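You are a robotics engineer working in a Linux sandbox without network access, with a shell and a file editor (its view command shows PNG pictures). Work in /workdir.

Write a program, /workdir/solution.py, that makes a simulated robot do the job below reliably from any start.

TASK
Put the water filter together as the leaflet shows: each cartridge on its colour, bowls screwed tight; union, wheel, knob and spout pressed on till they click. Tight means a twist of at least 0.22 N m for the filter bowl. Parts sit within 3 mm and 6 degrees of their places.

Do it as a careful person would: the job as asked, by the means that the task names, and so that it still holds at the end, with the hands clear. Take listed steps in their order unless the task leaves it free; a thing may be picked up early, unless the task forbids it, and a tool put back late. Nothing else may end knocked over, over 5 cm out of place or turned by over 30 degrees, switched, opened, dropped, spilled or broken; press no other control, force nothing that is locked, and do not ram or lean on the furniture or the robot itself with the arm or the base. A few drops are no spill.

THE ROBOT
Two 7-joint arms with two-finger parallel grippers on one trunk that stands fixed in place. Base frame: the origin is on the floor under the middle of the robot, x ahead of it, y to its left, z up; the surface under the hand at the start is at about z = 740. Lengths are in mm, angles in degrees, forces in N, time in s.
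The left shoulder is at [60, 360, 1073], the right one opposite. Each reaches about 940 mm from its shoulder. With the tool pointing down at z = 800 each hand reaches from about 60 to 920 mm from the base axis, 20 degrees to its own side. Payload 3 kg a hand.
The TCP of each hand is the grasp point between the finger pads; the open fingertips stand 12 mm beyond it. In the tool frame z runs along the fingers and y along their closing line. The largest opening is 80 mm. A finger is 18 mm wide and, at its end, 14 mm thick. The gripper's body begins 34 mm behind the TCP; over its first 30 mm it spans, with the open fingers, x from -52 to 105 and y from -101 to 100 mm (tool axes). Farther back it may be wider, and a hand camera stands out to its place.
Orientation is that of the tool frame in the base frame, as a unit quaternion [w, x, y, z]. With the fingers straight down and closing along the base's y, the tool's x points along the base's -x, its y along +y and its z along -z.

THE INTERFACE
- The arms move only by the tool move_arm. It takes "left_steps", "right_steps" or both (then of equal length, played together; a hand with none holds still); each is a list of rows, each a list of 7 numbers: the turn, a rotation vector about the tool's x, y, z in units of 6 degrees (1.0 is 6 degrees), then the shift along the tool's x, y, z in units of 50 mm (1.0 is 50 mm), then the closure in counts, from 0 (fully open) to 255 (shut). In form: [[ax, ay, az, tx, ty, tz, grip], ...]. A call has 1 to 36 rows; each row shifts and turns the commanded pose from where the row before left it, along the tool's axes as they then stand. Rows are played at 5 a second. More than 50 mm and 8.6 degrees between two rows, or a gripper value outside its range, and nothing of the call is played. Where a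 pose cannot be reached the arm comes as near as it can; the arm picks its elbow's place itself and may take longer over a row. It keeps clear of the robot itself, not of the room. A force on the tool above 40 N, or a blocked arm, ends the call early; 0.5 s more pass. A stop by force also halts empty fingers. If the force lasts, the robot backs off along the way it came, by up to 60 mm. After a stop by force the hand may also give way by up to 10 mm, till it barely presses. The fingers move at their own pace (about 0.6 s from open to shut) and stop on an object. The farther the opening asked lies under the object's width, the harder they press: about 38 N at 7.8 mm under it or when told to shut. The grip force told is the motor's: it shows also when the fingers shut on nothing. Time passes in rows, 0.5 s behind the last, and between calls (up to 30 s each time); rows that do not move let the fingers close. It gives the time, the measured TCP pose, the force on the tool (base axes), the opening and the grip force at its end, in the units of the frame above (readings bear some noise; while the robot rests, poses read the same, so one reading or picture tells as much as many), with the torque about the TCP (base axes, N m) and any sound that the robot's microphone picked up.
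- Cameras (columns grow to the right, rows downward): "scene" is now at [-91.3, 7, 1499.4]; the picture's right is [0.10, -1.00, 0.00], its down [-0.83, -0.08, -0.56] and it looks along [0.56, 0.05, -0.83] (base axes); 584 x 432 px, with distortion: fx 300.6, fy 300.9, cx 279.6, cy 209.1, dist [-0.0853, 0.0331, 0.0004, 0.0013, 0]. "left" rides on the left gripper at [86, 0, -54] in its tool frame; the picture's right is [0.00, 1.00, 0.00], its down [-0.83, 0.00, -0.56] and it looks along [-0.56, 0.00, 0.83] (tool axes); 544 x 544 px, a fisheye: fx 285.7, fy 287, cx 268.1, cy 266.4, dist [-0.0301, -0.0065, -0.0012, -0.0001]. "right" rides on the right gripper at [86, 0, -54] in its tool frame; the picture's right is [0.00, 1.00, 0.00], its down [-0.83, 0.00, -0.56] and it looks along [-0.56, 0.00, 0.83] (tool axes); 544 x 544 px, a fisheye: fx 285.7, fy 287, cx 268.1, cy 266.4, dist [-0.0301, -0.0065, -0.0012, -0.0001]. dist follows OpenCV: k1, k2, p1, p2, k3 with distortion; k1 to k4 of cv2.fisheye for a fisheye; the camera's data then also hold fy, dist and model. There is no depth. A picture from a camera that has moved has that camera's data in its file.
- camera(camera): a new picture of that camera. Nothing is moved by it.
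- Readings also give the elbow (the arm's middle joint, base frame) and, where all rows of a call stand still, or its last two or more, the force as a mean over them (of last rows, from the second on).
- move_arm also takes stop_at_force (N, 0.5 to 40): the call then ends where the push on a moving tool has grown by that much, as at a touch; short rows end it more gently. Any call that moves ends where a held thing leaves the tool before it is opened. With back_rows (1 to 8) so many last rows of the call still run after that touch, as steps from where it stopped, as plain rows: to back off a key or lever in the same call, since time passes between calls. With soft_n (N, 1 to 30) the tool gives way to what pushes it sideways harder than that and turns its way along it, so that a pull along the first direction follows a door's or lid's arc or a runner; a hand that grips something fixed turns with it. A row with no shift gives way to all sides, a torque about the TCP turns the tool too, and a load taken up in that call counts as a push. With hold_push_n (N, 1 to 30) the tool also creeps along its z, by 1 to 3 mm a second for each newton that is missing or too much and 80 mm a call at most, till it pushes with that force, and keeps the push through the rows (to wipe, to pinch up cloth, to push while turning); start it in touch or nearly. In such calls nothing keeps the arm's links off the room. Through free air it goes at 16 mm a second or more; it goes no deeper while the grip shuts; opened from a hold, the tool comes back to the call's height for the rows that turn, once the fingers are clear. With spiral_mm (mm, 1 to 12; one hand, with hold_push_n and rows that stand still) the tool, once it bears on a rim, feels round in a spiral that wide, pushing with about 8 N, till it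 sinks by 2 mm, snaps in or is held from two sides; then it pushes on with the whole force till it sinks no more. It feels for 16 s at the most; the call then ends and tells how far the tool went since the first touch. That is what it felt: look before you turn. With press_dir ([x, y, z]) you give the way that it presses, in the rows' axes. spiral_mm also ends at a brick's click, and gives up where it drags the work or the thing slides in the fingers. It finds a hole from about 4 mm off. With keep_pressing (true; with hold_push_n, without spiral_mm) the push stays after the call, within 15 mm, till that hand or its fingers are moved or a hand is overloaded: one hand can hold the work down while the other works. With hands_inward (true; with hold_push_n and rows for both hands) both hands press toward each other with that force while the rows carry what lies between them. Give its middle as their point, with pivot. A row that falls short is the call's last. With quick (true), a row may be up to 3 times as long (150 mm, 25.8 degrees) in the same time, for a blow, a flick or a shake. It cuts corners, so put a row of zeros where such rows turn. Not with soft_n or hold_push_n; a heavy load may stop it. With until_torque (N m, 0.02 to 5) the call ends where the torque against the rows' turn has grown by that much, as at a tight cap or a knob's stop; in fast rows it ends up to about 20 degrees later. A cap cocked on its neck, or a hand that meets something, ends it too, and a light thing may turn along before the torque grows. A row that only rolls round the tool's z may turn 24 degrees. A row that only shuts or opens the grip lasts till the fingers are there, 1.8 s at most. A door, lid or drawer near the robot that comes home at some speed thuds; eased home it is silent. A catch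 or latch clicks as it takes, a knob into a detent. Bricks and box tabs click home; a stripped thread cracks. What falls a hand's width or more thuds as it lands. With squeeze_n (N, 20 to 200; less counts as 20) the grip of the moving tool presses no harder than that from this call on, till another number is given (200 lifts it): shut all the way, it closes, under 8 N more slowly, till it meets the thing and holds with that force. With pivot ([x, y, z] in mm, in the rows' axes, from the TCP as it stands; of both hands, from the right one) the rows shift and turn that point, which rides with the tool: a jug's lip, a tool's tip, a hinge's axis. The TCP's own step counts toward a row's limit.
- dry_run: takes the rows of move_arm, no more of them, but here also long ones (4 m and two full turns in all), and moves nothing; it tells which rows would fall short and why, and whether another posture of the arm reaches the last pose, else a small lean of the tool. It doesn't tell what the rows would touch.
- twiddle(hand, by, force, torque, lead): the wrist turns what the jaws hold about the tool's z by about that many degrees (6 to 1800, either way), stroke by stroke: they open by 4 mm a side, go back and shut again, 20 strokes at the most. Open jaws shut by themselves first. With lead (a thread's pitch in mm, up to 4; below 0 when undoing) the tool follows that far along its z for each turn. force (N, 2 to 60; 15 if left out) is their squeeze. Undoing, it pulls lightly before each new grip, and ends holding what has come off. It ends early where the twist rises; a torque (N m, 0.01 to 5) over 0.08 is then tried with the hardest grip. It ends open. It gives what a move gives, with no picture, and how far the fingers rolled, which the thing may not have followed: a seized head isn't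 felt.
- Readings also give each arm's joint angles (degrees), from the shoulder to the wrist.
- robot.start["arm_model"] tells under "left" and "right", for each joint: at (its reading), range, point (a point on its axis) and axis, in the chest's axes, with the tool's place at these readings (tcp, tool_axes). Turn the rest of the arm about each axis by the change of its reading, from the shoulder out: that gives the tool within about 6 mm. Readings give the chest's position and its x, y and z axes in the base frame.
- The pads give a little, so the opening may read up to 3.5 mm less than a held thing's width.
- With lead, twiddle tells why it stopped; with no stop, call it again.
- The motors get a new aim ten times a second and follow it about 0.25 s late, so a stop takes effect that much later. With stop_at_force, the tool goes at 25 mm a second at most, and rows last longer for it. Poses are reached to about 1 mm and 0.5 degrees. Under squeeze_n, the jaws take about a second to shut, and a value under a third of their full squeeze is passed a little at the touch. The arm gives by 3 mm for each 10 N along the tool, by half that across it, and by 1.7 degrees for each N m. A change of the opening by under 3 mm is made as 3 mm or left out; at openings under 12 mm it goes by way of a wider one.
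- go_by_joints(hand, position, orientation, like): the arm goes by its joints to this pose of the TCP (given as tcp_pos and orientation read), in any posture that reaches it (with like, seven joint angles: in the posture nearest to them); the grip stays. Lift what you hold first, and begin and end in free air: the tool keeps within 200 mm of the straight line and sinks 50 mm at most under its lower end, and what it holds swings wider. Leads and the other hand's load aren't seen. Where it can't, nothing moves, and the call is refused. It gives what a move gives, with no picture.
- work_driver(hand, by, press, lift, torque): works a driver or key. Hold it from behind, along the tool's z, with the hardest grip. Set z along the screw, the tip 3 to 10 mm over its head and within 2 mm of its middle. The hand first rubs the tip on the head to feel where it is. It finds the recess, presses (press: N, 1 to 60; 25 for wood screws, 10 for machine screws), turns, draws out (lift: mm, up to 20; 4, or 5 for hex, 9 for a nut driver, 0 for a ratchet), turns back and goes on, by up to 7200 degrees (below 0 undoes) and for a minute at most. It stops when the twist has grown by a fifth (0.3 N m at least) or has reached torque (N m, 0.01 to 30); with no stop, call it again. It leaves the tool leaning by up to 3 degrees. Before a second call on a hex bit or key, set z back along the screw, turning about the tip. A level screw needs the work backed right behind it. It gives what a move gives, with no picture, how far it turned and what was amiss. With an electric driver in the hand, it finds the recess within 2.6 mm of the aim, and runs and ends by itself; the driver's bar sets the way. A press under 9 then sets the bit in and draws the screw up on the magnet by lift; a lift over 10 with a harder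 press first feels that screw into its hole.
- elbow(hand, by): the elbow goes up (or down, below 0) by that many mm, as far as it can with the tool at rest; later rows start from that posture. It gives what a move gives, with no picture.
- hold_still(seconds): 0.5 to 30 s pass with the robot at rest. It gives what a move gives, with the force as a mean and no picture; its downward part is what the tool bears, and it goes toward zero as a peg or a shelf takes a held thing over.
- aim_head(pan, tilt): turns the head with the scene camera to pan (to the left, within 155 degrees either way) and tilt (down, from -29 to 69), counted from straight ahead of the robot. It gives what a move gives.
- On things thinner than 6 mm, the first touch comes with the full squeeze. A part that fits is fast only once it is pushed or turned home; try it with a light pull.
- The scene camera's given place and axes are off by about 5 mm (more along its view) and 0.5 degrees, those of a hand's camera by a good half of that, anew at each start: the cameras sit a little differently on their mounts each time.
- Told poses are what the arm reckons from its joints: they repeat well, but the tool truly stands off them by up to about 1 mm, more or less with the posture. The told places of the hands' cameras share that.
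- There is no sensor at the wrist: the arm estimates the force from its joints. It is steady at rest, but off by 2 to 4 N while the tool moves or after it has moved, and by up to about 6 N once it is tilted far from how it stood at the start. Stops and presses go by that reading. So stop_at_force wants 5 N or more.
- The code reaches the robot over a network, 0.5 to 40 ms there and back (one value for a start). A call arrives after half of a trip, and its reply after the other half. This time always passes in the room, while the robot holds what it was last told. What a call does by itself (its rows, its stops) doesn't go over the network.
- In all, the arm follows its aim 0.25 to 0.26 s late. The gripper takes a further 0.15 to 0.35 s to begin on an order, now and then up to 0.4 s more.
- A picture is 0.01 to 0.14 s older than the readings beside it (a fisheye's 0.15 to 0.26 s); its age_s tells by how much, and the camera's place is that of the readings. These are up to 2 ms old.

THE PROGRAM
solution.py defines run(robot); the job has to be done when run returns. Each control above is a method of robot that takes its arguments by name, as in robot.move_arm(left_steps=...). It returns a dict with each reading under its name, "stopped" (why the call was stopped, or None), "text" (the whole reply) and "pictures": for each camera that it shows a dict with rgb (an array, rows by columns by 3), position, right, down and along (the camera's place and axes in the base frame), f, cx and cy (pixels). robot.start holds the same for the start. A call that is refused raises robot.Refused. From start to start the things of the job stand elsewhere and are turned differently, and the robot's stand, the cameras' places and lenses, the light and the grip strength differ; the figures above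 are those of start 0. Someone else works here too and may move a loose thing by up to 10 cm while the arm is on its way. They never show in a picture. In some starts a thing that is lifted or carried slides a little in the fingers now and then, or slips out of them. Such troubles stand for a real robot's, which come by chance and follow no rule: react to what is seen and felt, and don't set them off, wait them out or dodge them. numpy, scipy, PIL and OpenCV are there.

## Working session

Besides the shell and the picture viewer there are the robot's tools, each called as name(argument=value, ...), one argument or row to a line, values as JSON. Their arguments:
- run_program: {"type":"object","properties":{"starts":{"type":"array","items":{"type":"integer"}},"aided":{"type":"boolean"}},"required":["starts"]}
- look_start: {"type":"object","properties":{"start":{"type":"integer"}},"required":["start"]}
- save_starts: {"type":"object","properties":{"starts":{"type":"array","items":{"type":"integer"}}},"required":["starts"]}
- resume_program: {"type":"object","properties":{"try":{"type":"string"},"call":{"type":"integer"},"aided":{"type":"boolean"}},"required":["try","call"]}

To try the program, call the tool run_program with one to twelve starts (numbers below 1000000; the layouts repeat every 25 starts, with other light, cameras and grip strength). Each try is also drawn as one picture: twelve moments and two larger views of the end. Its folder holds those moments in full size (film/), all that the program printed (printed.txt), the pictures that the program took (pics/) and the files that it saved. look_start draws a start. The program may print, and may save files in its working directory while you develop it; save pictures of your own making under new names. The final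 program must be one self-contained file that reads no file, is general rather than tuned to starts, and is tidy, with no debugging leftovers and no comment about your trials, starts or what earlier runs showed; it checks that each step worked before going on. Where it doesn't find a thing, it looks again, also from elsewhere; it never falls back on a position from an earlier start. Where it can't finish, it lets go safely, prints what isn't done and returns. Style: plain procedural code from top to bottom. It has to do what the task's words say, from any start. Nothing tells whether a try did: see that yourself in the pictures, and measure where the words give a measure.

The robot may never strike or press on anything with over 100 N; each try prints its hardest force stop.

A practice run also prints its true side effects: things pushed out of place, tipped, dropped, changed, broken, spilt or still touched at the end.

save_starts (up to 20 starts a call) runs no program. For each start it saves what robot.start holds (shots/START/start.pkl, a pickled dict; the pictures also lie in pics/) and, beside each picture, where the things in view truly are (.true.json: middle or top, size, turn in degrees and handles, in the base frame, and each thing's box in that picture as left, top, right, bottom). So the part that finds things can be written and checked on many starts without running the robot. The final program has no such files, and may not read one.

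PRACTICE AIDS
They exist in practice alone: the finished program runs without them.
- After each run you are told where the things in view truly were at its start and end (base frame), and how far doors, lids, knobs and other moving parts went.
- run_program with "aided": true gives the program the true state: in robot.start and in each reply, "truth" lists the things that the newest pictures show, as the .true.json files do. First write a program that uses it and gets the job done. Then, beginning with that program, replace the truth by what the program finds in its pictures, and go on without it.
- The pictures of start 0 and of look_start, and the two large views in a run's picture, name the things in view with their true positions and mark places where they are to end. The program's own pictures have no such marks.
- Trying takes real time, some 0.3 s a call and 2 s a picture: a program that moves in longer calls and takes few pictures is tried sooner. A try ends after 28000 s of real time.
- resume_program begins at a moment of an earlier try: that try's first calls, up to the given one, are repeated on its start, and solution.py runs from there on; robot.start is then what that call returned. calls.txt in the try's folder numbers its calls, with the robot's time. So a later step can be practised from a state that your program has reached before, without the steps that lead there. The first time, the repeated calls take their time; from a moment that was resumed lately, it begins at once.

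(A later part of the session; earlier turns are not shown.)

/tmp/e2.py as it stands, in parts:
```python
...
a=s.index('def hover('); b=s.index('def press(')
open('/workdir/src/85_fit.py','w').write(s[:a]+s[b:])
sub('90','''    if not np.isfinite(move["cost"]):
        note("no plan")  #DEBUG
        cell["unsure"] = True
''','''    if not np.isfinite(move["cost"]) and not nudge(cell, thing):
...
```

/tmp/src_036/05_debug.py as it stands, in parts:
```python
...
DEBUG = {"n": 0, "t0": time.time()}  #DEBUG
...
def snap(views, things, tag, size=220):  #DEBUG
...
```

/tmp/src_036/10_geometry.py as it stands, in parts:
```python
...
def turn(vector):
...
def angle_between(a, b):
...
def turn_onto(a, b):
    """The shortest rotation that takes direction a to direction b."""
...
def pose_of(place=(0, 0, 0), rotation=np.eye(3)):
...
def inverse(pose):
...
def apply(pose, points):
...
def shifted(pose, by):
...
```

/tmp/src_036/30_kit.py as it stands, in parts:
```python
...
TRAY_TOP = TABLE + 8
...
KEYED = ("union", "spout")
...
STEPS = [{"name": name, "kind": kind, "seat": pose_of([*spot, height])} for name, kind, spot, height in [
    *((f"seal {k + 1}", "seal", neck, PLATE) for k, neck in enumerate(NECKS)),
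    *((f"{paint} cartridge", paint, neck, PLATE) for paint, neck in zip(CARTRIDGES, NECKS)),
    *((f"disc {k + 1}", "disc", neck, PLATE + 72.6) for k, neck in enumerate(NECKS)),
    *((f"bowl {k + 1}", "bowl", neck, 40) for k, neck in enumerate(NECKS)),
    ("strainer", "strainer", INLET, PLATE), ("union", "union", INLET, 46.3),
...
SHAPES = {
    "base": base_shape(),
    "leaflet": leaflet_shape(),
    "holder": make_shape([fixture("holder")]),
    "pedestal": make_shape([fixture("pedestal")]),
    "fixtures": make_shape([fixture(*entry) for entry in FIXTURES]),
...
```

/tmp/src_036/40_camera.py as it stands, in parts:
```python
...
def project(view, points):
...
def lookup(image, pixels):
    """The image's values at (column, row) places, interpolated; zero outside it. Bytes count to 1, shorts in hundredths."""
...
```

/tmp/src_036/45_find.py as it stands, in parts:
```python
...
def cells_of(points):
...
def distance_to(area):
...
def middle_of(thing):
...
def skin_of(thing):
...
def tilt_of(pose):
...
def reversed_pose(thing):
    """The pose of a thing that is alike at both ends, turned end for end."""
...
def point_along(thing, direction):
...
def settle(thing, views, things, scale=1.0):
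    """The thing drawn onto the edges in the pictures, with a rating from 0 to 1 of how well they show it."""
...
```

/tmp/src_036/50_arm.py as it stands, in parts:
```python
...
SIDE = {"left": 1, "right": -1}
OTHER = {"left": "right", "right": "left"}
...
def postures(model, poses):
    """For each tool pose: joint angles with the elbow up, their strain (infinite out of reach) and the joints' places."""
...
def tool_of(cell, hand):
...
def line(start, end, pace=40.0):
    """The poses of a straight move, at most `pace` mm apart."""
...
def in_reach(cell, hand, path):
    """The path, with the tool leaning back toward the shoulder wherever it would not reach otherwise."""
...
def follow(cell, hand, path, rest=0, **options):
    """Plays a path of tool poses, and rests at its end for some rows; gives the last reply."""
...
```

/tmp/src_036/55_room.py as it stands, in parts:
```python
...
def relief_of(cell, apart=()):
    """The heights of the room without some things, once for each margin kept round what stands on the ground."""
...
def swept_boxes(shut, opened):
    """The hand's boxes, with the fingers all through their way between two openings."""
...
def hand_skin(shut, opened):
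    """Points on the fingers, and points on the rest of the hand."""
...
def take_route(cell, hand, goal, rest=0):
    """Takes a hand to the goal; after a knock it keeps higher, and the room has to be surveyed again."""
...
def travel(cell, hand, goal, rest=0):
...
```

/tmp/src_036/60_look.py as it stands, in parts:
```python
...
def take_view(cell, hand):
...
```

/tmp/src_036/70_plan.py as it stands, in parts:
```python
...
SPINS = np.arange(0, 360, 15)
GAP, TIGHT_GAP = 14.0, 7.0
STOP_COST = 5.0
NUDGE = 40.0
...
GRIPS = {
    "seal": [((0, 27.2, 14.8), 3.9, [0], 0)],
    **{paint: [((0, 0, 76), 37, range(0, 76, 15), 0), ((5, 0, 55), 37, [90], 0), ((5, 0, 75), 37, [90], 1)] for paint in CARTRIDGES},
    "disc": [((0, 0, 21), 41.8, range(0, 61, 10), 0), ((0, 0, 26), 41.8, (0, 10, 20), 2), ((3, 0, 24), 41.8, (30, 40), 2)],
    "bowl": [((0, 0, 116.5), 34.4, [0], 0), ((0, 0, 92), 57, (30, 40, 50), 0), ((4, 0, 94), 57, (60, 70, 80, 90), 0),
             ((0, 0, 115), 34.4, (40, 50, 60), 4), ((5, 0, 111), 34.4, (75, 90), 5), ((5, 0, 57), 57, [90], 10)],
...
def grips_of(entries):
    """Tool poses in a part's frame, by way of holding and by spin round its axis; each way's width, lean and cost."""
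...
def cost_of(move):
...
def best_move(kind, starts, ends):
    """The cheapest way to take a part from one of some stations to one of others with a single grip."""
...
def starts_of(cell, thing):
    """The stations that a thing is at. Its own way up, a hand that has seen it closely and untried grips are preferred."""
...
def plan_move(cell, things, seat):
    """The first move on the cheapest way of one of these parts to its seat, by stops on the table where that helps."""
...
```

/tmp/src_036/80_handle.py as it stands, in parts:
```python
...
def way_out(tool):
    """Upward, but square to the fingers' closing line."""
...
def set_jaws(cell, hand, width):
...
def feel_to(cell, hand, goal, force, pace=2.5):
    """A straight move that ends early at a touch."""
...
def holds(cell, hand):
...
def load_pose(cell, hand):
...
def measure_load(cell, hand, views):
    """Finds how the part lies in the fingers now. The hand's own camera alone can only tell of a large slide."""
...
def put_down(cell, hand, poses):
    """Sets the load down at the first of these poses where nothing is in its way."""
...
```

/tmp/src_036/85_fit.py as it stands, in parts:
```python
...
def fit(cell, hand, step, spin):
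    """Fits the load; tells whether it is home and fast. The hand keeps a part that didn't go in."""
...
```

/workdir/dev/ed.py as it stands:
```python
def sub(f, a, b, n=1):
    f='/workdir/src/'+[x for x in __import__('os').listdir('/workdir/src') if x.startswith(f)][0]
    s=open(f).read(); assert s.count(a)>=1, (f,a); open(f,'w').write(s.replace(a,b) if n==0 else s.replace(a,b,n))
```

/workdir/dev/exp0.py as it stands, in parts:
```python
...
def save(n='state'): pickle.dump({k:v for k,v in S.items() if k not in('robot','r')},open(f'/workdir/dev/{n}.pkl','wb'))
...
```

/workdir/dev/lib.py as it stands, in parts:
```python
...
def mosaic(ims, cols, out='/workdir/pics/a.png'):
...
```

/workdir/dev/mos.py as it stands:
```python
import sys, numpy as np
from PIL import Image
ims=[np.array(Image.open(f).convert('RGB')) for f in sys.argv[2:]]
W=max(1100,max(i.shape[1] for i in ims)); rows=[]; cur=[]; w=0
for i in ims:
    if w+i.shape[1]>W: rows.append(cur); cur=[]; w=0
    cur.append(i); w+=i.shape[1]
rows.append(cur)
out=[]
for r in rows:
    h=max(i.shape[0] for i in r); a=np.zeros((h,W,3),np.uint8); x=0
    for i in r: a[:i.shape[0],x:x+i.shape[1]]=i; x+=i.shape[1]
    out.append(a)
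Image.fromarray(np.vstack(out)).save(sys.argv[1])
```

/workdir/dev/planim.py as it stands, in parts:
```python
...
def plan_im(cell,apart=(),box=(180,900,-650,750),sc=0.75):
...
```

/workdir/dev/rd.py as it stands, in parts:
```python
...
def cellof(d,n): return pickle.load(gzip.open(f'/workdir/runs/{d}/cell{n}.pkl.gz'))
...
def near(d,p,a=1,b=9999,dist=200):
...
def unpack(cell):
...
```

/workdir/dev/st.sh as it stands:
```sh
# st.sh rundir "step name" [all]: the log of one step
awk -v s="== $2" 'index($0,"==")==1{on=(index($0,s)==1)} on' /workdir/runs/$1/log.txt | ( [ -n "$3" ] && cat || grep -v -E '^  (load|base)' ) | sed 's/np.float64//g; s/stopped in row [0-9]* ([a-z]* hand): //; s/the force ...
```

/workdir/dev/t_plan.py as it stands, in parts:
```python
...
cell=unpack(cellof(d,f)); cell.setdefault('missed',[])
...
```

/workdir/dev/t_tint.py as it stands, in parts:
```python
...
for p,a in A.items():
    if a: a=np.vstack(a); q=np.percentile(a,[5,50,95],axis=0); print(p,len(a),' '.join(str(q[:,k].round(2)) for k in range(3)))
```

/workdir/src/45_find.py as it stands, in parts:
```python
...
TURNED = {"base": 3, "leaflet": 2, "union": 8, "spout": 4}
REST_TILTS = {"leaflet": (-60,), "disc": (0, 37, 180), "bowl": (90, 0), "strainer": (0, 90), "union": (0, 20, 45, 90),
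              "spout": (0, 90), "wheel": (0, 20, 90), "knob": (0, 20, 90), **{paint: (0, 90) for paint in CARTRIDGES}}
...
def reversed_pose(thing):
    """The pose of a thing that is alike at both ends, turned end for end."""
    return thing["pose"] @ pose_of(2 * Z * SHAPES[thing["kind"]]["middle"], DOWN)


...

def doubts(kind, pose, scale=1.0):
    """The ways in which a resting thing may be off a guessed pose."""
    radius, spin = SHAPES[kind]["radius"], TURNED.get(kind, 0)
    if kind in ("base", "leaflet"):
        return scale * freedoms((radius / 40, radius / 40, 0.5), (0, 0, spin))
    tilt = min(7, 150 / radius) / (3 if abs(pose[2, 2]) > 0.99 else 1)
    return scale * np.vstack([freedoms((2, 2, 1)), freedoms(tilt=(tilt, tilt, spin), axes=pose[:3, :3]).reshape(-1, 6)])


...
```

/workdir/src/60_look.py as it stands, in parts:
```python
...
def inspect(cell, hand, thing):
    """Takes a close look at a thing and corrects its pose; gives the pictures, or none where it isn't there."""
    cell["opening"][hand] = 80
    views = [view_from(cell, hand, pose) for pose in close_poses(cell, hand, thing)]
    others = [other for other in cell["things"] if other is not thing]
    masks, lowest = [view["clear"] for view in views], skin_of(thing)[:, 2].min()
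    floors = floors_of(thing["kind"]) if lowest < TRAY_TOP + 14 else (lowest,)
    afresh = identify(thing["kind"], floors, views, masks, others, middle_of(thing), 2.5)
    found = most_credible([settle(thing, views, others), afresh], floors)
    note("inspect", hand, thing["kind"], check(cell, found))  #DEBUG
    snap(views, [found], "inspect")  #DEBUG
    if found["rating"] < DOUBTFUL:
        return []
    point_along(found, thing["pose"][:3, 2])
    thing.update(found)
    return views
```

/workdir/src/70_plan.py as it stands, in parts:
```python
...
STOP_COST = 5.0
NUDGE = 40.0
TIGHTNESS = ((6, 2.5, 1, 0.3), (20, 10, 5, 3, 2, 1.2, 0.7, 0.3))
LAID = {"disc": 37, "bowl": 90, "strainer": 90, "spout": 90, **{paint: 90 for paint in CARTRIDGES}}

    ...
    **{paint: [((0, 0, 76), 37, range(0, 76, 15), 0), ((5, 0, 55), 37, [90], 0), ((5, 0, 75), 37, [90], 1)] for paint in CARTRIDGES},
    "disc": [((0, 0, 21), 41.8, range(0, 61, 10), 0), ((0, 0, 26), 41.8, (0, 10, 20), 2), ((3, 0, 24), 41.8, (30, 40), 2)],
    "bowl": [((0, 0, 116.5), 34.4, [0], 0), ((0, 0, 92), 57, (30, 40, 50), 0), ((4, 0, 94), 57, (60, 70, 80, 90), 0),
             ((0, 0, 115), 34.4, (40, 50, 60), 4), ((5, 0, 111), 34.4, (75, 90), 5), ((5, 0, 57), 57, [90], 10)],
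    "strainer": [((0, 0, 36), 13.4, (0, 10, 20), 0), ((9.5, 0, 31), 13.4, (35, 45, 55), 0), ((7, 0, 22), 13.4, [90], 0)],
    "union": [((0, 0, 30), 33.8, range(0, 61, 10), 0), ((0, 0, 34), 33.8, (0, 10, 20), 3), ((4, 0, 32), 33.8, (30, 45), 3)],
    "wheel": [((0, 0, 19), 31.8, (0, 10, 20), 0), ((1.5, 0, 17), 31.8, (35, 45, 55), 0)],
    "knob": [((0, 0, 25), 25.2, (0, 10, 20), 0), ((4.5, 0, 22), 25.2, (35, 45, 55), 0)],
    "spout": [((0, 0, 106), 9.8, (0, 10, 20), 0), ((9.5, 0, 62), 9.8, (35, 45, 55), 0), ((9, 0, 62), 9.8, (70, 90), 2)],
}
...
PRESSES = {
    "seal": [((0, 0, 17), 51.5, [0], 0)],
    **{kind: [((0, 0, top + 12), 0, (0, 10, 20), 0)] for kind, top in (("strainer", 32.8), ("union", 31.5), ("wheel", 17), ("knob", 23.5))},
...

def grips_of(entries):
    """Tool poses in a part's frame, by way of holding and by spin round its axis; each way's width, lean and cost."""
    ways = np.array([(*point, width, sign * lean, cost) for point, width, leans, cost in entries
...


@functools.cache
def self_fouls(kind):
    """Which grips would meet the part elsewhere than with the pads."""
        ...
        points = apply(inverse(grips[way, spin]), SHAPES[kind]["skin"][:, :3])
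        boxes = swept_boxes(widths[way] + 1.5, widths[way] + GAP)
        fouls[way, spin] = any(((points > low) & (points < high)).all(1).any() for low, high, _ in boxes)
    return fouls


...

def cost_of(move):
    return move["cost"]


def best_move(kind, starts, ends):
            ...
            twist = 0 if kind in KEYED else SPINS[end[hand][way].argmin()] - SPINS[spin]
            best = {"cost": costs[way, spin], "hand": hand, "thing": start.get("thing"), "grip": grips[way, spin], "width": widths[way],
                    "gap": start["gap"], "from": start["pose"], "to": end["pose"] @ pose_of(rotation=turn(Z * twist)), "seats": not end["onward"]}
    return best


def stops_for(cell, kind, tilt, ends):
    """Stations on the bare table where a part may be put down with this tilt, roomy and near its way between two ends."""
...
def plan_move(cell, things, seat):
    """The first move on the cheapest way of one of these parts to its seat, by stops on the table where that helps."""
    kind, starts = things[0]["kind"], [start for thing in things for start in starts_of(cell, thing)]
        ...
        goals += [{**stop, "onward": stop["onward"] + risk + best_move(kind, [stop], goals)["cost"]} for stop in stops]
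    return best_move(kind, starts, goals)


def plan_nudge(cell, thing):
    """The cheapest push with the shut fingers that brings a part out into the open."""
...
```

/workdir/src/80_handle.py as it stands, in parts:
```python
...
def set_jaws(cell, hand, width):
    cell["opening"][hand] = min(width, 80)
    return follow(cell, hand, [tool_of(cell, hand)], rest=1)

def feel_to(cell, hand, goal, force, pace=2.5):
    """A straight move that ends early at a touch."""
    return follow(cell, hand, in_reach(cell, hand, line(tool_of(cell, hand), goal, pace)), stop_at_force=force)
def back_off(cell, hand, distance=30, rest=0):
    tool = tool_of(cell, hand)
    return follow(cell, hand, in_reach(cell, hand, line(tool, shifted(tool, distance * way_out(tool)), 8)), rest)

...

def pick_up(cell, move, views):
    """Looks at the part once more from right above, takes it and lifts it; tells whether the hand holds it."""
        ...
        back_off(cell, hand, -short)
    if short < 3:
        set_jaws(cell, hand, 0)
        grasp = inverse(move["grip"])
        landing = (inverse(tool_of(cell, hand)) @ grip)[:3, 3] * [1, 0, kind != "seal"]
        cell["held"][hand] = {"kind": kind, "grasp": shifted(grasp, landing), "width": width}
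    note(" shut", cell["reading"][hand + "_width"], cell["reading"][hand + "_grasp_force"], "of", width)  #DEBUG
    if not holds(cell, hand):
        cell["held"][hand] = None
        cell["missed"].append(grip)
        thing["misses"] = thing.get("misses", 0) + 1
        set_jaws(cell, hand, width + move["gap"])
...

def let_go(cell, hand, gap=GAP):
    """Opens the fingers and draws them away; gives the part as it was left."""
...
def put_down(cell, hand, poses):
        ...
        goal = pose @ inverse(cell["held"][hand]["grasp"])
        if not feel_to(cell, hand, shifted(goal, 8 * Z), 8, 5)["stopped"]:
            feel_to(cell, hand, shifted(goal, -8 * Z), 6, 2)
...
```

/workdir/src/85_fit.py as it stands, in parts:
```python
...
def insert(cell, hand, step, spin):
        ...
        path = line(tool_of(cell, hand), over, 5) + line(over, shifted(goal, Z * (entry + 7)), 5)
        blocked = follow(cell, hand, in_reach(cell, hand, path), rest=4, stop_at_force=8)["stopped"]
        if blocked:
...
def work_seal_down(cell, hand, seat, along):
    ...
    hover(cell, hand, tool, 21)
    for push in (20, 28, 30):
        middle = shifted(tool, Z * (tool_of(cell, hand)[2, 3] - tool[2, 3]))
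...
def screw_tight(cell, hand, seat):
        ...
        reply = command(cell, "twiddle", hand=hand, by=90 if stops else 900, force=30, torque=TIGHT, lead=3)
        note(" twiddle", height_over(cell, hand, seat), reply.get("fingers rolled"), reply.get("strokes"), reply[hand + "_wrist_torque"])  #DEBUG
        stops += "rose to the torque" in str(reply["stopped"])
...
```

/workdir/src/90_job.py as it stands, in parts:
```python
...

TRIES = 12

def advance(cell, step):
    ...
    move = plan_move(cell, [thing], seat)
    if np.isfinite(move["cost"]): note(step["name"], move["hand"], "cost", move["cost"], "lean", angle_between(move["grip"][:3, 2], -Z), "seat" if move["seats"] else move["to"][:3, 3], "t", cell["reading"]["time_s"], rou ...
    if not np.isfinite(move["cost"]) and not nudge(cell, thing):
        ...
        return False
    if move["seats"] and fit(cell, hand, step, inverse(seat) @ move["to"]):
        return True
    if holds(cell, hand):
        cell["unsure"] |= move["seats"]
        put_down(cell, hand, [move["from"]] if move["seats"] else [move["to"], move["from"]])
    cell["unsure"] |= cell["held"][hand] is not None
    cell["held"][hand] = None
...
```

```bash
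cd /workdir/dev; cat > /tmp/e.py <<'E'
from ed import sub
sub('80','''feel_to(cell, hand, shifted(goal, 8 * Z), 8, 5)["stopped"]:''','''feel_to(cell, hand, shifted(goal, 8 * Z), 8, 5):''')
sub('80','''8, 5)["stopped"]''','''8, 5)''')
sub('85','''rest=4, stop_at_force=8)["stopped"]''','''rest=4, stop_at_force=8)''')
sub('85','''reply[hand + "_wrist_torque"])''','''reply.get(hand + "_wrist_torque"))''')
sub('80','''    """A straight move that ends early at a touch."""''','''    """A straight move that ends early at a touch; tells what stopped it, if anything."""''')
sub('80','''    return follow(cell, hand, [tool_of(cell, hand)], rest=1)''','''    follow(cell, hand, [tool_of(cell, hand)], rest=1)''')
sub('80','''    return follow(cell, hand, in_reach(cell, hand, line(tool, shifted(tool, distance * way_out(tool)), 8)), rest)''','''    follow(cell, hand, in_reach(cell, hand, line(tool, shifted(tool, distance * way_out(tool)), 8)), rest)''')
# --- grasping, shared by picking up and handing over
sub('80','''def pick_up(cell, move, views):''','''def grasp(cell, hand, kind, pose, grip, width):
    """Shuts the fingers on a part at this pose; tells whether they hold it."""
    set_jaws(cell, hand, 0)
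    landing = (inverse(tool_of(cell, hand)) @ pose @ grip)[:3, 3] * [1, 0, kind != "seal"]
    cell["held"][hand] = {"kind": kind, "grasp": shifted(inverse(grip), landing), "width": width}
    note(" shut", cell["reading"][hand + "_width"], cell["reading"][hand + "_grasp_force"], "of", width)  #DEBUG
    if not holds(cell, hand):
        cell["held"][hand] = None
    return holds(cell, hand)


def pick_up(cell, move, views):''')
sub('80','''    if short < 3:
        set_jaws(cell, hand, 0)
        grasp = inverse(move["grip"])
        landing = (inverse(tool_of(cell, hand)) @ grip)[:3, 3] * [1, 0, kind != "seal"]
        cell["held"][hand] = {"kind": kind, "grasp": shifted(grasp, landing), "width": width}
    note(" shut", cell["reading"][hand + "_width"], cell["reading"][hand + "_grasp_force"], "of", width)  #DEBUG
    if not holds(cell, hand):
        cell["held"][hand] = None
        cell["missed"].append(grip)
''','''    if short > 3 or not grasp(cell, hand, kind, correction @ move["from"], move["grip"], width):
        cell["missed"].append((hand, grip))
''')
sub('80','''def let_go(cell, hand, gap=GAP):''','''def hand_over(cell, move):
    """Passes the load to the other hand in the air; tells whether that one holds it."""
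    giver, taker, (grip, width) = move["hand"], OTHER[move["hand"]], move["taken"]
    travel(cell, giver, move["meeting"] @ move["grip"])
    cell["opening"][taker] = min(80, width + GAP)
    take_route(cell, taker, move["meeting"] @ grip @ pose_of(-APART * Z), rest=4)
    if not holds(cell, giver):
        return False
    views = [take_view(cell, hand) for hand in SIDE]
    measure_load(cell, giver, views)
    pose, kind = load_pose(cell, giver), cell["held"][giver]["kind"]
    snap(views, [{"kind": kind, "pose": pose}], "meet")  #DEBUG
    taken = not feel_to(cell, taker, pose @ grip, 8, 4) and grasp(cell, taker, kind, pose, grip, width)
    note(" handed", taken, [np.round(cell["reading"][h + "_wrist_force"]) for h in SIDE], [np.round(cell["reading"][h + "_joint angles"]) for h in SIDE])  #DEBUG
    leaver = giver if taken else taker
    cell["held"][leaver] = None
    set_jaws(cell, leaver, (move["width"] if taken else width) + GAP)
    feel_to(cell, leaver, tool_of(cell, leaver) @ pose_of(-APART * Z), 12, 5)
    return taken


def let_go(cell, hand, gap=GAP):''')
sub('70','''NUDGE = 40.0
''','''NUDGE = 40.0
MEETING, APART = np.array([440, 0, 1090]), 90.0
''')
sub('70','''    "disc": [((0, 0, 21), 41.8, range(0, 61, 10), 0), ((0, 0, 26), 41.8, (0, 10, 20), 2), ((3, 0, 24), 41.8, (30, 40), 2)],
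''','''    "disc": [((0, 0, 21), 41.8, range(0, 61, 10), 0), ((0, 0, 26), 41.8, (0, 10, 20), 2), ((3, 0, 24), 41.8, (30, 40), 2),
             ((3, 0, 16), 41.8, (90, 135), 0), ((0, 0, 7), 41.8, (160, 180), 0)],
''')
sub('70','''    "union": [((0, 0, 30), 33.8, range(0, 61, 10), 0), ((0, 0, 34), 33.8, (0, 10, 20), 3), ((4, 0, 32), 33.8, (30, 45), 3)],
    "wheel": [((0, 0, 19), 31.8, (0, 10, 20), 0), ((1.5, 0, 17), 31.8, (35, 45, 55), 0)],
    "knob": [((0, 0, 25), 25.2, (0, 10, 20), 0), ((4.5, 0, 22), 25.2, (35, 45, 55), 0)],
''','''    "union": [((0, 0, 30), 33.8, range(0, 61, 10), 0), ((0, 0, 34), 33.8, (0, 10, 20), 3), ((4, 0, 32), 33.8, (30, 45), 3),
              ((5, 0, 10), 33.8, (90, 115), 0), ((2, 0, 1), 33.8, (135, 160), 0), ((0, 0, 1), 33.8, [180], 0)],
    "wheel": [((0, 0, 19), 31.8, (0, 10, 20), 0), ((1.5, 0, 17), 31.8, (35, 45, 55), 0),
              ((5, 0, 6), 31.8, (90, 115), 0), ((1.5, 0, 0), 31.8, [135], 0), ((0, 0, -2), 31.8, (160, 180), 0)],
    "knob": [((0, 0, 25), 25.2, (0, 10, 20), 0), ((4.5, 0, 22), 25.2, (35, 45, 55), 0),
             ((5, 0, 8), 25.2, (90, 115), 0), ((4.5, 0, 1.5), 25.2, [135], 0), ((0, 0, -1), 25.2, (160, 180), 0)],
''')
sub('70','''@functools.cache
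def self_fouls(kind):''','''def within(points, boxes, margin=0):
    return any(((points > low - margin) & (points < high + margin)).all(1).any() for low, high, _ in boxes)


@functools.cache
def self_fouls(kind):''')
sub('70','''        boxes = swept_boxes(widths[way] + 1.5, widths[way] + GAP)
        fouls[way, spin] = any(((points > low) & (points < high)).all(1).any() for low, high, _ in boxes)
    return fouls
''','''        fouls[way, spin] = within(points, swept_boxes(widths[way] + 1.5, widths[way] + GAP))
    return fouls


@functools.cache
def hands_clash(kind, first, second, spin):
    """Whether two hands with these ways of holding a part, spun apart by so many steps, would meet as they come and go."""
    grips, widths, _, _ = grips_of(GRIPS[kind])
    one, other = (grips[first, 0], widths[first]), (grips[second, spin], widths[second])
    return angle_between(one[0][:3, 2], other[0][:3, 2]) < 85 or any(
        within(apply(inverse(still) @ moving, np.vstack(hand_skin(width, width + GAP)) - back * Z), swept_boxes(held, held + GAP), 2)
        for (moving, width), (still, held) in ((one, other), (other, one)) for back in (0, 30, 60))
''')
sub('70','''def grips_of(entries):''','''def grips_of(entries):''')
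sub('70','''def stops_for(cell''','''def meeting_of(cell, hand, given, taken):
    """The strain on both arms, and the pose in the air, at which a part passes best from this hand's grip to the other's."""
    facing = turn_onto(given[:3, 2] - taken[:3, 2], -SIDE[hand] * Y)
    poses = np.array([pose_of(MEETING, turn(Y * roll) @ facing) for roll in range(0, 360, 20)])
    strain = sum(postures(cell["arms"][own], poses @ grip)[1] + np.where((poses @ grip)[:, 2, 2] > 0.1, np.inf, 0)
                 for own, grip in ((hand, given), (OTHER[hand], taken)))
    return strain.min(), poses[strain.argmin()]


def best_handover(cell, kind, starts, seat):
    """The cheapest way to take a part from one of some stations with one hand, and to its seat with the other."""
    grips, widths, _, _ = grips_of(GRIPS[kind])
    best = {"cost": np.inf}
    for start, hand in itertools.product(starts, SIDE):
        ends, tried = seat[OTHER[hand]], 0
        costs = np.add.outer(start[hand], ends if kind in KEYED else ends.min(1, keepdims=True) + 0 * SPINS) + 3 * STOP_COST
        for way, spin, next_way, next_spin in zip(*np.unravel_index(costs.argsort(None), costs.shape)):
            if costs[way, spin, next_way, next_spin] >= best["cost"] or tried == 8:
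                break
            if hands_clash(kind, way, next_way, (next_spin - spin) % len(SPINS)):
                continue
            strain, meeting = meeting_of(cell, hand, grips[way, spin], grips[next_way, next_spin])
            cost, tried = costs[way, spin, next_way, next_spin] + strain, tried + 1
            if cost < best["cost"]:
                twist = 0 if kind in KEYED else SPINS[ends[next_way].argmin()] - SPINS[next_spin]
                best = {**move_of(start, hand, grips[way, spin], widths[way], seat, twist), "cost": cost,
                        "meeting": meeting, "taken": (grips[next_way, next_spin], widths[next_way])}
    return best


def stops_for(cell''')
sub('70','''            best = {"cost": costs[way, spin], "hand": hand, "thing": start.get("thing"), "grip": grips[way, spin], "width": widths[way],
                    "gap": start["gap"], "from": start["pose"], "to": end["pose"] @ pose_of(rotation=turn(Z * twist)), "seats": not end["onward"]}
''','''            best = {**move_of(start, hand, grips[way, spin], widths[way], end, twist), "cost": costs[way, spin]}
''')
sub('70','''def cost_of(move):
    return move["cost"]
''','''def move_of(start, hand, grip, width, end, twist):
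    return {"hand": hand, "thing": start.get("thing"), "grip": grip, "width": width, "gap": start["gap"],
            "from": start["pose"], "to": end["pose"] @ pose_of(rotation=turn(Z * twist)), "seats": not end["onward"]}
''')
sub('70','''    return best_move(kind, starts, goals)


def plan_nudge''','''    move = best_move(kind, starts, goals)
    if move["cost"] > 6 * STOP_COST and kind not in ("seal", "bowl"):
        move = min(move, best_handover(cell, kind, starts, goals[0]), key=lambda option: option["cost"])
    return move


def plan_nudge''')
sub('70','''by stops on the table where that helps."""''','''by stops on the table or the other hand where that helps."""''')
# --- the job
sub('90','''    if move["seats"] and fit(cell, hand, step, inverse(seat) @ move["to"]):
        return True
    if holds(cell, hand):
        cell["unsure"] |= move["seats"]
        put_down(cell, hand, [move["from"]] if move["seats"] else [move["to"], move["from"]])
''','''    handed = "meeting" in move and hand_over(cell, move)
    if handed:
        hand, move["from"] = OTHER[hand], pose_of([*middle_of(thing)[:2], skin_of(thing)[:, 2].min()], move["to"][:3, :3])
    if move["seats"] and (handed or "meeting" not in move) and fit(cell, hand, step, inverse(seat) @ move["to"]):
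        return True
    if holds(cell, hand):
        cell["unsure"] |= move["seats"]
        cell["missed"] += [(hand, move["to"] @ inverse(cell["held"][hand]["grasp"]))] * move["seats"]
        put_down(cell, hand, [move["from"]] if move["seats"] else [move["to"], move["from"]])
''')
sub('90','TRIES = 12','TRIES = 16')
sub('90','''"seat" if move["seats"] else''','''"handover" if "meeting" in move else "seat" if move["seats"] else''')
# --- which way up a cap lies
sub('45','''"union": (0, 20, 45, 90),''','''"union": (0, 20, 45, 90, 180),''')
sub('45','''def doubts(kind''','''def bore_evidence(thing, views):
    """Above 0 where the pictures show a dark bore in a cap's foot or none in its top, below 0 where it is the other way round."""
    rings, evidence = np.array([turn(Z * angle) @ [radius, 0, 0] for radius in (1.5, 8) for angle in range(0, 360, 30)]), 0
    for view, (pose, sign) in itertools.product(views, ((thing["pose"], 1), (reversed_pose(thing), -1))):
        if angle_between(pose[:3, 3] - view["pose"][:3, 3], pose[:3, 2]) < 72:
            middle, face = np.log(lookup(view["image"], project(view, apply(pose, rings))).sum(1) + 12).reshape(2, -1)
            note("  bore", sign, round(float(face.min() - middle.mean()), 2))  #DEBUG
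            evidence += sign * (np.clip(face.min() - middle.mean(), 0, 0.4) - 0.1)
    return evidence


def doubts(kind''')
sub('45','''    """The pose of a thing that is alike at both ends, turned end for end."""''','''    """The pose of a thing turned end for end."""''')
sub('60','''    point_along(found, thing["pose"][:3, 2])
''','''    point_along(found, thing["pose"][:3, 2])
    if thing["kind"] in ("wheel", "knob") and bore_evidence(found, views) < 0:
        found = settle({**found, "pose": reversed_pose(found)}, views, others, 0.3)
''')
sub('70','''"seal": [((0, 0, 17), 51.5, [0], 0)],''','''"seal": [((0, 0, 17), 52, [0], 0)],''')
sub('85','for push in (20, 28, 30):','for push in (20, 27, 28):')
E
python - < /tmp/e.py; cat p2.sh t_plan.py; cat > /tmp/t.py <<'E'
from rd import *
def note(*a): L.append(a[1:])
import time
for d in ['036_start44','036_start42','036_start43','036_start45','035_start39','035_start41']:
  for kind,n in (('wheel',14),('knob',15)):
    try: c=unpack(cellof(d,n if not(d=='036_start44') else 'S5'))
    except Exception as e: continue
    t=[t for t in c['things'] if t['kind']==kind][0]
    fs=near(d,middle_of(t),c['calls'],9999,190)[:2]; V=views(d,fs)
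    if not V: continue
    t=settle(t,V,c['things']); L=[]
    import lib; lib.note=note; bore_evidence.__globals__['note']=note
    print(d,kind,round(tilt_of(t['pose'])),round(t['rating'],2),round(float(bore_evidence(t,V)),2),L)
E
python - < /tmp/t.py
```

```text
# run a script over run dirs on two cores
export OMP_NUM_THREADS=1 OPENBLAS_NUM_THREADS=1; cd /workdir/dev; S=$1; shift
printf '%s\n' "$@" | xargs -P2 -I{} sh -c "python $S {} > {}/$(basename $S .py).txt 2>&1"
for d in "$@"; do cat $d/$(basename $S .py).txt; done
from rd import *
d=sys.argv[1].split('/')[-1]
f='Offline' if os.path.exists(f'/workdir/runs/{d}/cellOffline.pkl.gz') else 'S1'
cell=unpack(cellof(d,f)); cell.setdefault('missed',[])
def show(m,kind):
    if not np.isfinite(m['cost']): return 'NONE'
    t=m['from']@m['grip']; return f"{m['hand'][0]}{m['cost']:.0f} L{angle_between(m['grip'][:3,2],-Z):.0f}"+('' if m['seats'] else f" t{tilt_of(m['to']):.0f}")
t0=time.time(); res=[]
for step in STEPS:
    out=[]; kind=step['kind']; seat=cell['base']['pose']@step['seat']
    for k in range(4):
        c=[t for t in cell['things'] if t['kind']==kind and 'seat' not in t]
        if not c: out.append('MISSING'); t={'kind':kind}; cell['things'].append(t); break
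        m=plan_move(cell,c,seat); out.append(show(m,kind))
        if not np.isfinite(m['cost']):
            p=plan_nudge(cell,c[0]); out.append(f"nudge{p['cost']:.0f} {p.get('way',Z).round(1)}")
            if np.isfinite(p['cost']): c[0]['pose']=shifted(c[0]['pose'],NUDGE*p['way']); t=c[0]; continue
        t=m.get('thing',c[0]); t['pose']=m.get('to',t['pose'])
        if not np.isfinite(m['cost']) or m['seats']: break
    t['pose']=seat; t['seat']=step['seat']
    if len(out)>1 or m['cost']>9 or 'MISSING' in out: res.append(step['name']+': '+', '.join(out))
print(d,round(time.time()-t0),' | '.join(res))
036_start44 wheel 84 0.47 0.3 [(1, 0.44)]
036_start44 knob 91 0.43 0.1 [(-1, -0.07)]
036_start42 wheel 1 0.39 0.2 [(-1, -0.05), (-1, -0.05)]
036_start42 knob 2 0.41 0.1 [(-1, -0.06)]
036_start43 wheel 17 0.5 0.2 [(-1, -0.01), (-1, -0.1)]
036_start43 knob 2 0.44 0.2 [(-1, -0.04), (-1, -0.02)]
036_start45 wheel 1 0.39 0.19 [(-1, 0.01), (-1, -0.01)]
036_start45 knob 2 0.49 0.2 [(-1, -1.3), (-1, -0.04)]
035_start39 wheel 1 0.42 0.2 [(-1, -0.08), (-1, -0.08)]
035_start39 knob 0 0.4 0.2 [(-1, -0.1), (-1, -0.12)]
035_start41 wheel 1 0.46 0.2 [(-1, -0.26), (-1, -0.06)]
035_start41 knob 24 0.4 0.2 [(-1, -0.02), (-1, -0.01)]
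```

```bash
cd /workdir/dev; sed -i "s/cell.setdefault('missed',\[\])/cell['missed']=[]/; s/+('' if m\['seats'\] else/+(' H' if 'meeting' in m else '' if m['seats'] else/" t_plan.py; ls -d ../runs/033_* ../runs/034_* | tr '\n' ' '; time sh p2.sh t_plan.py $(for d in ../runs/03[3-6]_*; do ls $d/cellOffline.pkl.gz $d/cellS1.pkl.gz 2>/dev/null | head -1 | xargs -r dirname; done) 2>&1 | cut -c1-330
```

```text
../runs/033_start27 ../runs/033_start29 ../runs/033_start30 ../runs/033_start31 ../runs/033_start32 ../runs/033_start33 ../runs/033_start34 ../runs/033_start35 ../runs/033_start36 ../runs/033_start37 ../runs/034_start30 033_start27 31 disc 3: l11 L30 | bowl 1: r16 L60 t0, r2 L0 | bowl 2: r18 L60 t0, l2 L0 | bowl 3: r21 L90 t90, r14 L50 t0, r2 L0 | union: l16 L0 t0, l5 L20
033_start29 19 bowl 1: r13 L50 t0, l2 L0 | bowl 2: r14 L50 t0, r2 L0 | bowl 3: r16 L60 t0, r2 L0 | knob: r10 L35
033_start30 21 black cartridge: l20 L90 t90, r12 L45 | bowl 1: l15 L60 t0, l2 L0 | bowl 2: r15 L50 t0, r2 L0 | bowl 3: r17 L60 t0, r2 L0 | strainer: l12 L45
033_start31 36 bowl 1: r15 L60 t0, r2 L0 | bowl 2: r13 L40 t0, l2 L0 | bowl 3: l41 L60 t0, r2 L0 | strainer: r41 L90 t90, l12 L45 | union: l15 L20 t0, r5 L20
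033_start32 28 bowl 1: r31 L90 t90, r14 L60 t0, r2 L0 | bowl 2: r15 L60 t0, r2 L0 | bowl 3: r50 L90 t90, r14 L50 t0, r2 L0
033_start33 50 cream cartridge: l19 L90 t90, l12 L45 | disc 3: l10 L20 | bowl 1: r23 L90 t90, r13 L50 t0, r2 L0 | bowl 2: r20 L90 t90, r13 L50 t0, r2 L0 | bowl 3: r30 L90 t90, r14 L60 t0, l2 L0 | strainer: l20 L90 t90, l12 L45 | union: l15 L20 t0, l5 L20
033_start34 21 bowl 1: r15 L50 t0, l2 L0 | bowl 2: r23 L60 t0, l2 L0 | bowl 3: r13 L50 t0, l2 L0 | strainer: l50 L90 t90, l13 L45
033_start35 32 bowl 1: r26 L60 t0, l2 L0 | bowl 2: r13 L50 t0, l2 L0 | bowl 3: r20 L50 t0, l2 L0 | union: l18 L50 t0, l5 L20
033_start36 19 bowl 1: r15 L50 t0, r2 L0 | bowl 2: r15 L60 t0, r2 L0 | bowl 3: r20 L60 t0, r2 L0
033_start37 41 cream cartridge: l16 L60 t0, r2 L0 | black cartridge: l19 L90 t90, l12 L45 | disc 3: r32 L20 | bowl 1: r14 L50 t0, r2 L0 | bowl 2: r14 L50 t0, r2 L0 | bowl 3: r13 L40 t0, r2 L0 | union: l16 L20 t0, r6 L10 | knob: r11 L35
035_start38 28 cream cartridge: l21 L60 t0, r3 L0 | orange cartridge: l21 L90 t90, l12 L45 | bowl 1: r19 L60 t0, r2 L0 | bowl 2: l19 L60 t0, l2 L0 | bowl 3: r21 L90 t90, r13 L50 t0, r2 L0
035_start39 28 bowl 1: r15 L50 t0, l2 L0 | bowl 2: r14 L60 t0, r2 L0 | bowl 3: l15 L40 t0, r2 L0 | union: l12 L20
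035_start40 30 cream cartridge: l22 L60 t0, l2 L0 | bowl 1: r14 L60 t0, l2 L0 | bowl 2: r17 L60 t0, r2 L0 | bowl 3: r13 L50 t0, r2 L0 | union: l13 L20 t0, r5 L20
035_start41 25 bowl 1: r14 L40 t0, l3 L0 | bowl 2: r15 L60 t0, l2 L0 | bowl 3: r24 L90 t90, r13 L60 t0, r2 L0 | wheel: r18 L35
036_start42 36 cream cartridge: l23 L90 t90, l12 L45 | bowl 1: r13 L50 t0, l2 L0 | bowl 2: r25 L80 t90, r14 L60 t0, r2 L0 | bowl 3: r21 L80 t90, l13 L60 t0, r2 L0 | knob: r12 L35
036_start43 37 black cartridge: l22 L90 t90, l14 L60 t0, l2 L0 | bowl 1: r13 L50 t0, r2 L0 | bowl 2: r24 L90 t90, r14 L40 t0, r2 L0 | bowl 3: NONE, nudge22 [-0.8  0.6  0. ], r40 L40 t0, r2 L0 | wheel: l21 L10
036_start44 42 cream cartridge: l22 L90 t90, l14 L60 t0, l2 L0 | bowl 1: r13 L40 t0, l2 L0 | bowl 2: r13 L50 t0, l2 L0 | bowl 3: r24 L90 t90, r13 L40 t0, l2 L0 | strainer: NONE, nudge24 [ 0.2 -1.   0. ], NONE, nudgeinf [0. 0. 1.] | union: l10 L10 | knob: r29 L115 H
036_start45 24 bowl 1: r15 L50 t0, l2 L0 | bowl 2: l15 L50 t0, l2 L0 | bowl 3: l28 L40 t0, l2 L0
036_start46 40 black cartridge: l14 L60 t0, l2 L0 | disc 3: l11 L30 | bowl 1: r21 L90 t90, r14 L40 t0, r2 L0 | bowl 2: r34 L90 t90, r14 L40 t0, r2 L0 | bowl 3: NONE, nudge6 [ 0.9 -0.3  0. ], NONE, nudge6 [ 0.9 -0.3  0. ], r21 L60 t0, r2 L0 | strainer: l15 L55
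real	5m17.068s
user	9m37.521s
sys	0m15.846s
```

```bash
cd /workdir/dev; grep -E "^(strainer|knob)" ../runs/036_start44/log.txt | head -8 | cut -c1-150; sh st.sh 036_start44 strainer | grep -E "inspect|cost"; cat > /tmp/t.py <<'E'
from planim import *
np.set_printoptions(precision=1,suppress=True,linewidth=160)
ims=[]
for d in ('036_start44','036_start46','036_start43'):
    c=unpack(cellof(d,'S1'))
    print(d,[(t['kind'],middle_of(t).round(),t['pose'][:3,2].round(1)) for t in c['things'] if t['kind'] in ('bowl','strainer','spout')])
    ims.append(plan_im(c,box=(200,850,-650,700),sc=.8))
mosaic(ims,2,'/tmp/m.png')
E
python - < /tmp/t.py
```

```text
knob ['r0.63 [574, -127, 752] t89 c0.63']
strainer ['r0.20 d234.0 t90/0 c0.20', 'r0.19 d275.4 t0/0 c0.19']
knob ['r0.67 [574, -126, 752] t88 c0.67']
strainer ['r0.55 d1.0 t0/0 c0.55', 'r0.34 d338.1 t67/0 c0.20']
strainer left cost 3.1 lean 20.0 seat t 1572.2 2067
knob ['r0.53 [574, -127, 752] t93 c0.53']
knob ['r0.56 [574, -127, 752] t93 c0.56']
inspect left strainer r0.15 d241.3 t90/0
inspect left strainer r0.31 d0.8 t0/0
strainer left cost 3.1 lean 20.0 seat t 1572.2 2067
036_start44 [('bowl', array([407., -68., 768.]), array([-1. , -0.1, -0. ])), ('bowl', array([ 562., -365.,  776.]), array([-0.6, -0.8, -0. ])), ('bowl', array([ 534., -207.,  777.]), array([0.9, 0.4, 0. ])), ('spout', array([ 418., -310.,  814.]), array([-0., -0.,  1.])), ('strainer', array([320., 547., 745.]), array([ 0.,  1., -0.]))]
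036_start46 [('bowl', array([ 447., -341.,  777.]), array([-1. , -0.3,  0. ])), ('bowl', array([ 646., -321.,  769.]), array([ 0.8, -0.6,  0. ])), ('bowl', array([ 502., -445.,  776.]), array([-0.5,  0.8,  0. ])), ('spout', array([ 342., -383.,  813.]), array([-0., -0.,  1.])), ('strainer', array([540., 159., 748.]), array([-0., -1., -0.]))]
036_start43 [('bowl', array([ 485., -403.,  777.]), array([-0.1,  1. ,  0. ])), ('bowl', array([ 546., -221.,  777.]), array([ 0.6,  0.8, -0. ])), ('bowl', array([ 371., -397.,  776.]), array([-0.6,  0.8, -0. ])), ('spout', array([ 391., -331.,  814.]), array([-0., -0.,  1.])), ('strainer', array([387., 444., 766.]), array([ 0., -0.,  1.]))]
```

View /tmp/m.png

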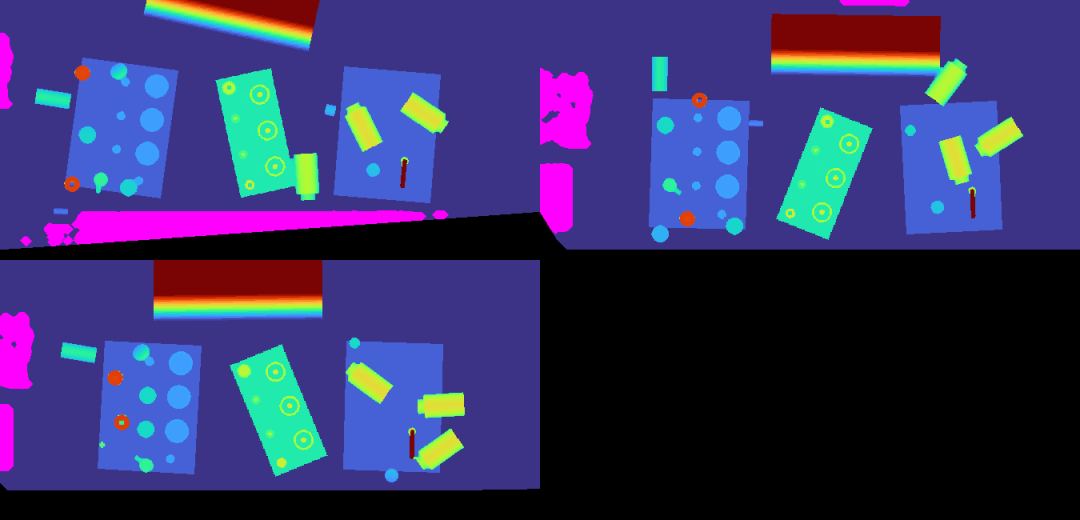

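```bash
cd /workdir/dev; cat > /tmp/e.py <<'E'
from ed import sub
sub('70','''((5, 0, 111), 34.4, (75, 90), 5), ((5, 0, 57), 57, [90], 10)],''','''((5, 0, 111), 34.4, (75, 90), 5), ((5, 0, 57), 57, (60, 90, 120), 10),
             ((5, 0, 30), 57, (90, 120), 14)],''')
E
python - < /tmp/e.py; sh p2.sh t_plan.py ../runs/036_start43 ../runs/036_start46 | cut -c1-300
cat > t_drop.py <<'E'
from rd import *
d=sys.argv[1].split('/')[-1]; rng=np.random.default_rng(int(d[-2:]))
def show(m):
    if not np.isfinite(m['cost']): return 'NONE'
    return f"{m['hand'][0]}{m['cost']:.0f}L{angle_between(m['grip'][:3,2],-Z):.0f}"+(f"H{angle_between(m['taken'][0][:3,2],-Z):.0f}" if 'meeting' in m else '' if m['seats'] else f"t{tilt_of(m['to']):.0f}")
for n,kind,tilts in ((6,'disc',(180,180,90,37)),(12,'strainer',(90,90)),(13,'union',(180,180,90,90,90)),(14,'wheel',(180,90,90)),(15,'knob',(180,90,90)),(16,'spout',(90,)*6)):
    out=[]; t0=time.time()
    for tilt in tilts:
        cell=unpack(cellof(d,n)); cell['missed']=[]; seat=cell['base']['pose']@STEPS[n]['seat']
        cell['things']=[t for t in cell['things'] if t['kind']!=kind or 'seat' in t]
        room=distance_to(relief_of(cell)[0]>TRAY_TOP+1)
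        while True:
            p=np.array([rng.uniform(340,640),rng.uniform(-350,350)+cell['base']['pose'][1,3],0])
            if room[cells_of(p)]>SHAPES[kind]['radius']*.8: break
        spin={'spout':rng.choice([0,180]),'union':rng.choice([110,-110,110,-110])}.get(kind,0)
        R=turn(Z*rng.uniform(0,360))@turn(Y*tilt)@turn(Z*spin); t={'kind':kind,'pose':pose_of(p-R@SHAPES[kind]['middle'],R)}
        s=skin_of(t); t['pose']=shifted(t['pose'],Z*(cell['ground'][cells_of(s)]-s[:,2]).max()); cell['things'].append(t); o=[]
        for k in range(4):
            m=plan_move(cell,[t],seat); o.append(show(m))
            if not np.isfinite(m['cost']):
                q=plan_nudge(cell,t); o.append(f"n{q['cost']:.0f}")
                if np.isfinite(q['cost']): t['pose']=shifted(t['pose'],NUDGE*q['way']); continue
                break
            t['pose']=m['to']
            if m['seats']: break
        out.append(f"{tilt}:"+','.join(o))
    print(d[-2:],kind,round(time.time()-t0),' '.join(out),flush=True)
E
sh p2.sh t_drop.py ../runs/036_start42 ../runs/036_start45
```

```text
036_start43 33 black cartridge: l22 L90 t90, l14 L60 t0, l2 L0 | bowl 1: r13 L50 t0, r2 L0 | bowl 2: r24 L90 t90, r14 L40 t0, r2 L0 | bowl 3: r34 L120 t90, r14 L40 t0, r2 L0 | wheel: l21 L10
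036_start46 36 black cartridge: l14 L60 t0, l2 L0 | disc 3: l11 L30 | bowl 1: r21 L90 t90, r14 L40 t0, r2 L0 | bowl 2: r34 L120 t90, r14 L50 t0, r2 L0 | bowl 3: r41 L120 t90, r14 L40 t0, r2 L0 | strainer: l15 L55
42 disc 16 180:l19L180H10 180:l22L180H10 90:r15L50 37:r7L0
42 strainer 6 90:l12L45 90:r18L90t90,r12L45
42 union 100 180:r20L180H20 180:r20L180H20 90:NONE,n-2,NONE,n-11,l36L135H20 90:r35L115H20 90:NONE,n2,NONE,n-9,NONE,n0,l50L115H50
42 wheel 9 180:r19L180H20 90:r19L115H20 90:NONE,n-8,r12L45
42 knob 5 180:l19L180H20 90:r21L115H20 90:r31L115H55
42 spout 10 90:r18L90H0 90:r23L90H0 90:l24L90H0 90:r18L90H0 90:l35L55 90:l15L55
45 disc 45 180:NONE,n-8,l31L160H0 180:NONE,n-7,NONE,n-0,NONE,n3,NONE,n5 90:r14L40 37:l14L30
45 strainer 3 90:l12L45 90:l12L45
45 union 67 180:r22L180H20 180:r30L160H20 90:r43L115H30 90:l45L115H30 90:NONE,n-4,NONE,n-2,NONE,n1,r35L115H20
45 wheel 6 180:l24L180H35 90:r21L115H20 90:NONE,n10,NONE,ninf
45 knob 4 180:l22L180H20 90:l13L45 90:l18L55
45 spout 9 90:r19L90H10 90:r19L90H10 90:l21L90H0 90:l19L90H0 90:r19L90H10 90:l21L90H0
```

```bash
cd /workdir/dev; cat > /tmp/e.py <<'E'
from ed import sub
sub('70','''((5, 0, 10), 33.8, (90, 115), 0), ((2, 0, 1), 33.8, (135, 160), 0)''','''((5, 0, 6), 33.8, [90], 0), ((3, 0, 2), 33.8, (115, 135, 160), 0)''')
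E
python - < /tmp/e.py; python - <<'E'
s=open('t_drop.py').read()
s=s.replace("                q=plan_nudge(cell,t);","""                st=starts_of(cell,t); print(' ',kind,tilt,middle_of(t).round(),t['pose'][:3,2].round(1),[round(min(x[h].min() for h in SIDE),1) for x in st])
                if k==0:
                    import planim; im=planim.plan_im(cell,box=(250,750,-450,550),sc=1); c=((550-middle_of(t)[1])/2,(750-middle_of(t)[0])/2); cv2.circle(im,(int(c[0]),int(c[1])),22,(255,255,255),1); Image.fromarray(im).save(f'/tmp/d_{d[-2:]}_{kind}{len(out)}.png')
                q=plan_nudge(cell,t);""").replace("for k in range(4)","for k in range(3)")
open('t_drop.py','w').write(s)
E
rm -f /tmp/d_*.png; sh p2.sh t_drop.py ../runs/036_start42 ../runs/036_start45 | sed 's/np.float64//g'; python mos.py /tmp/m.png /tmp/d_*.png; ls /tmp/d_*
```

```text
42 disc 16 180:l19L180H10 180:l22L180H10 90:r15L50 37:r7L0
42 strainer 6 90:l12L45 90:r18L90t90,r12L45
  union 90 [ 456. -156.  754.] [0.6 0.8 0. ] [(inf), (inf)]
  union 90 [ 476. -191.  754.] [0.6 0.8 0. ] [(inf), (inf)]
42 union 69 180:r20L180H20 180:r20L180H20 90:NONE,n-2,NONE,n-11,r22L115H20 90:l23L115H20 90:l45L90H20
  wheel 90 [ 596. -193.  756.] [-0.2  1.   0. ] [(inf), (17.2)]
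42 wheel 9 180:r19L180H20 90:r19L115H20 90:NONE,n-8,r12L45
42 knob 5 180:l19L180H20 90:r21L115H20 90:r31L115H55
42 spout 11 90:r18L90H0 90:r23L90H0 90:l24L90H0 90:r18L90H0 90:l35L55 90:l15L55
  disc 180 [463. 278. 759.] [ 0. -0. -1.] [(2.1), (14.1)]
  disc 180 [ 529. -159.  759.] [ 0.  0. -1.] [(2.0), (14.0)]
  disc 180 [ 522. -199.  759.] [ 0.  0. -1.] [(2.5), (14.3)]
  disc 180 [ 542. -233.  759.] [ 0.  0. -1.] [(2.0), (14.0)]
45 disc 41 180:NONE,n-8,l31L160H0 180:NONE,n-7,NONE,n-0,NONE,n3 90:r14L40 37:l14L30
45 strainer 3 90:l12L45 90:l12L45
  union 90 [388.  23. 754.] [-0.3 -1.   0. ] [(inf), (inf)]
  union 90 [408. -11. 754.] [-0.3 -1.   0. ] [(5.3), (16.3)]
  union 90 [388. -46. 754.] [-0.3 -1.   0. ] [(2.3), (14.3)]
45 union 59 180:r22L180H20 180:r25L160H20 90:r26L90H20 90:r21L115H20 90:NONE,n-4,NONE,n-2,NONE,n1
  wheel 90 [340.  84. 756.] [ 0.1 -1.   0. ] [(inf), (inf)]
  wheel 90 [347. 124. 756.] [ 0.1 -1.   0. ] [(inf), (inf)]
45 wheel 6 180:l24L180H35 90:r21L115H20 90:NONE,n10,NONE,ninf
45 knob 4 180:l22L180H20 90:l13L45 90:l18L55
45 spout 9 90:r19L90H10 90:r19L90H10 90:l21L90H0 90:l19L90H0 90:r19L90H10 90:l21L90H0
/tmp/d_42_union2.png
/tmp/d_42_wheel2.png
/tmp/d_45_disc0.png
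/tmp/d_45_disc1.png
/tmp/d_45_union4.png
/tmp/d_45_wheel2.png
```

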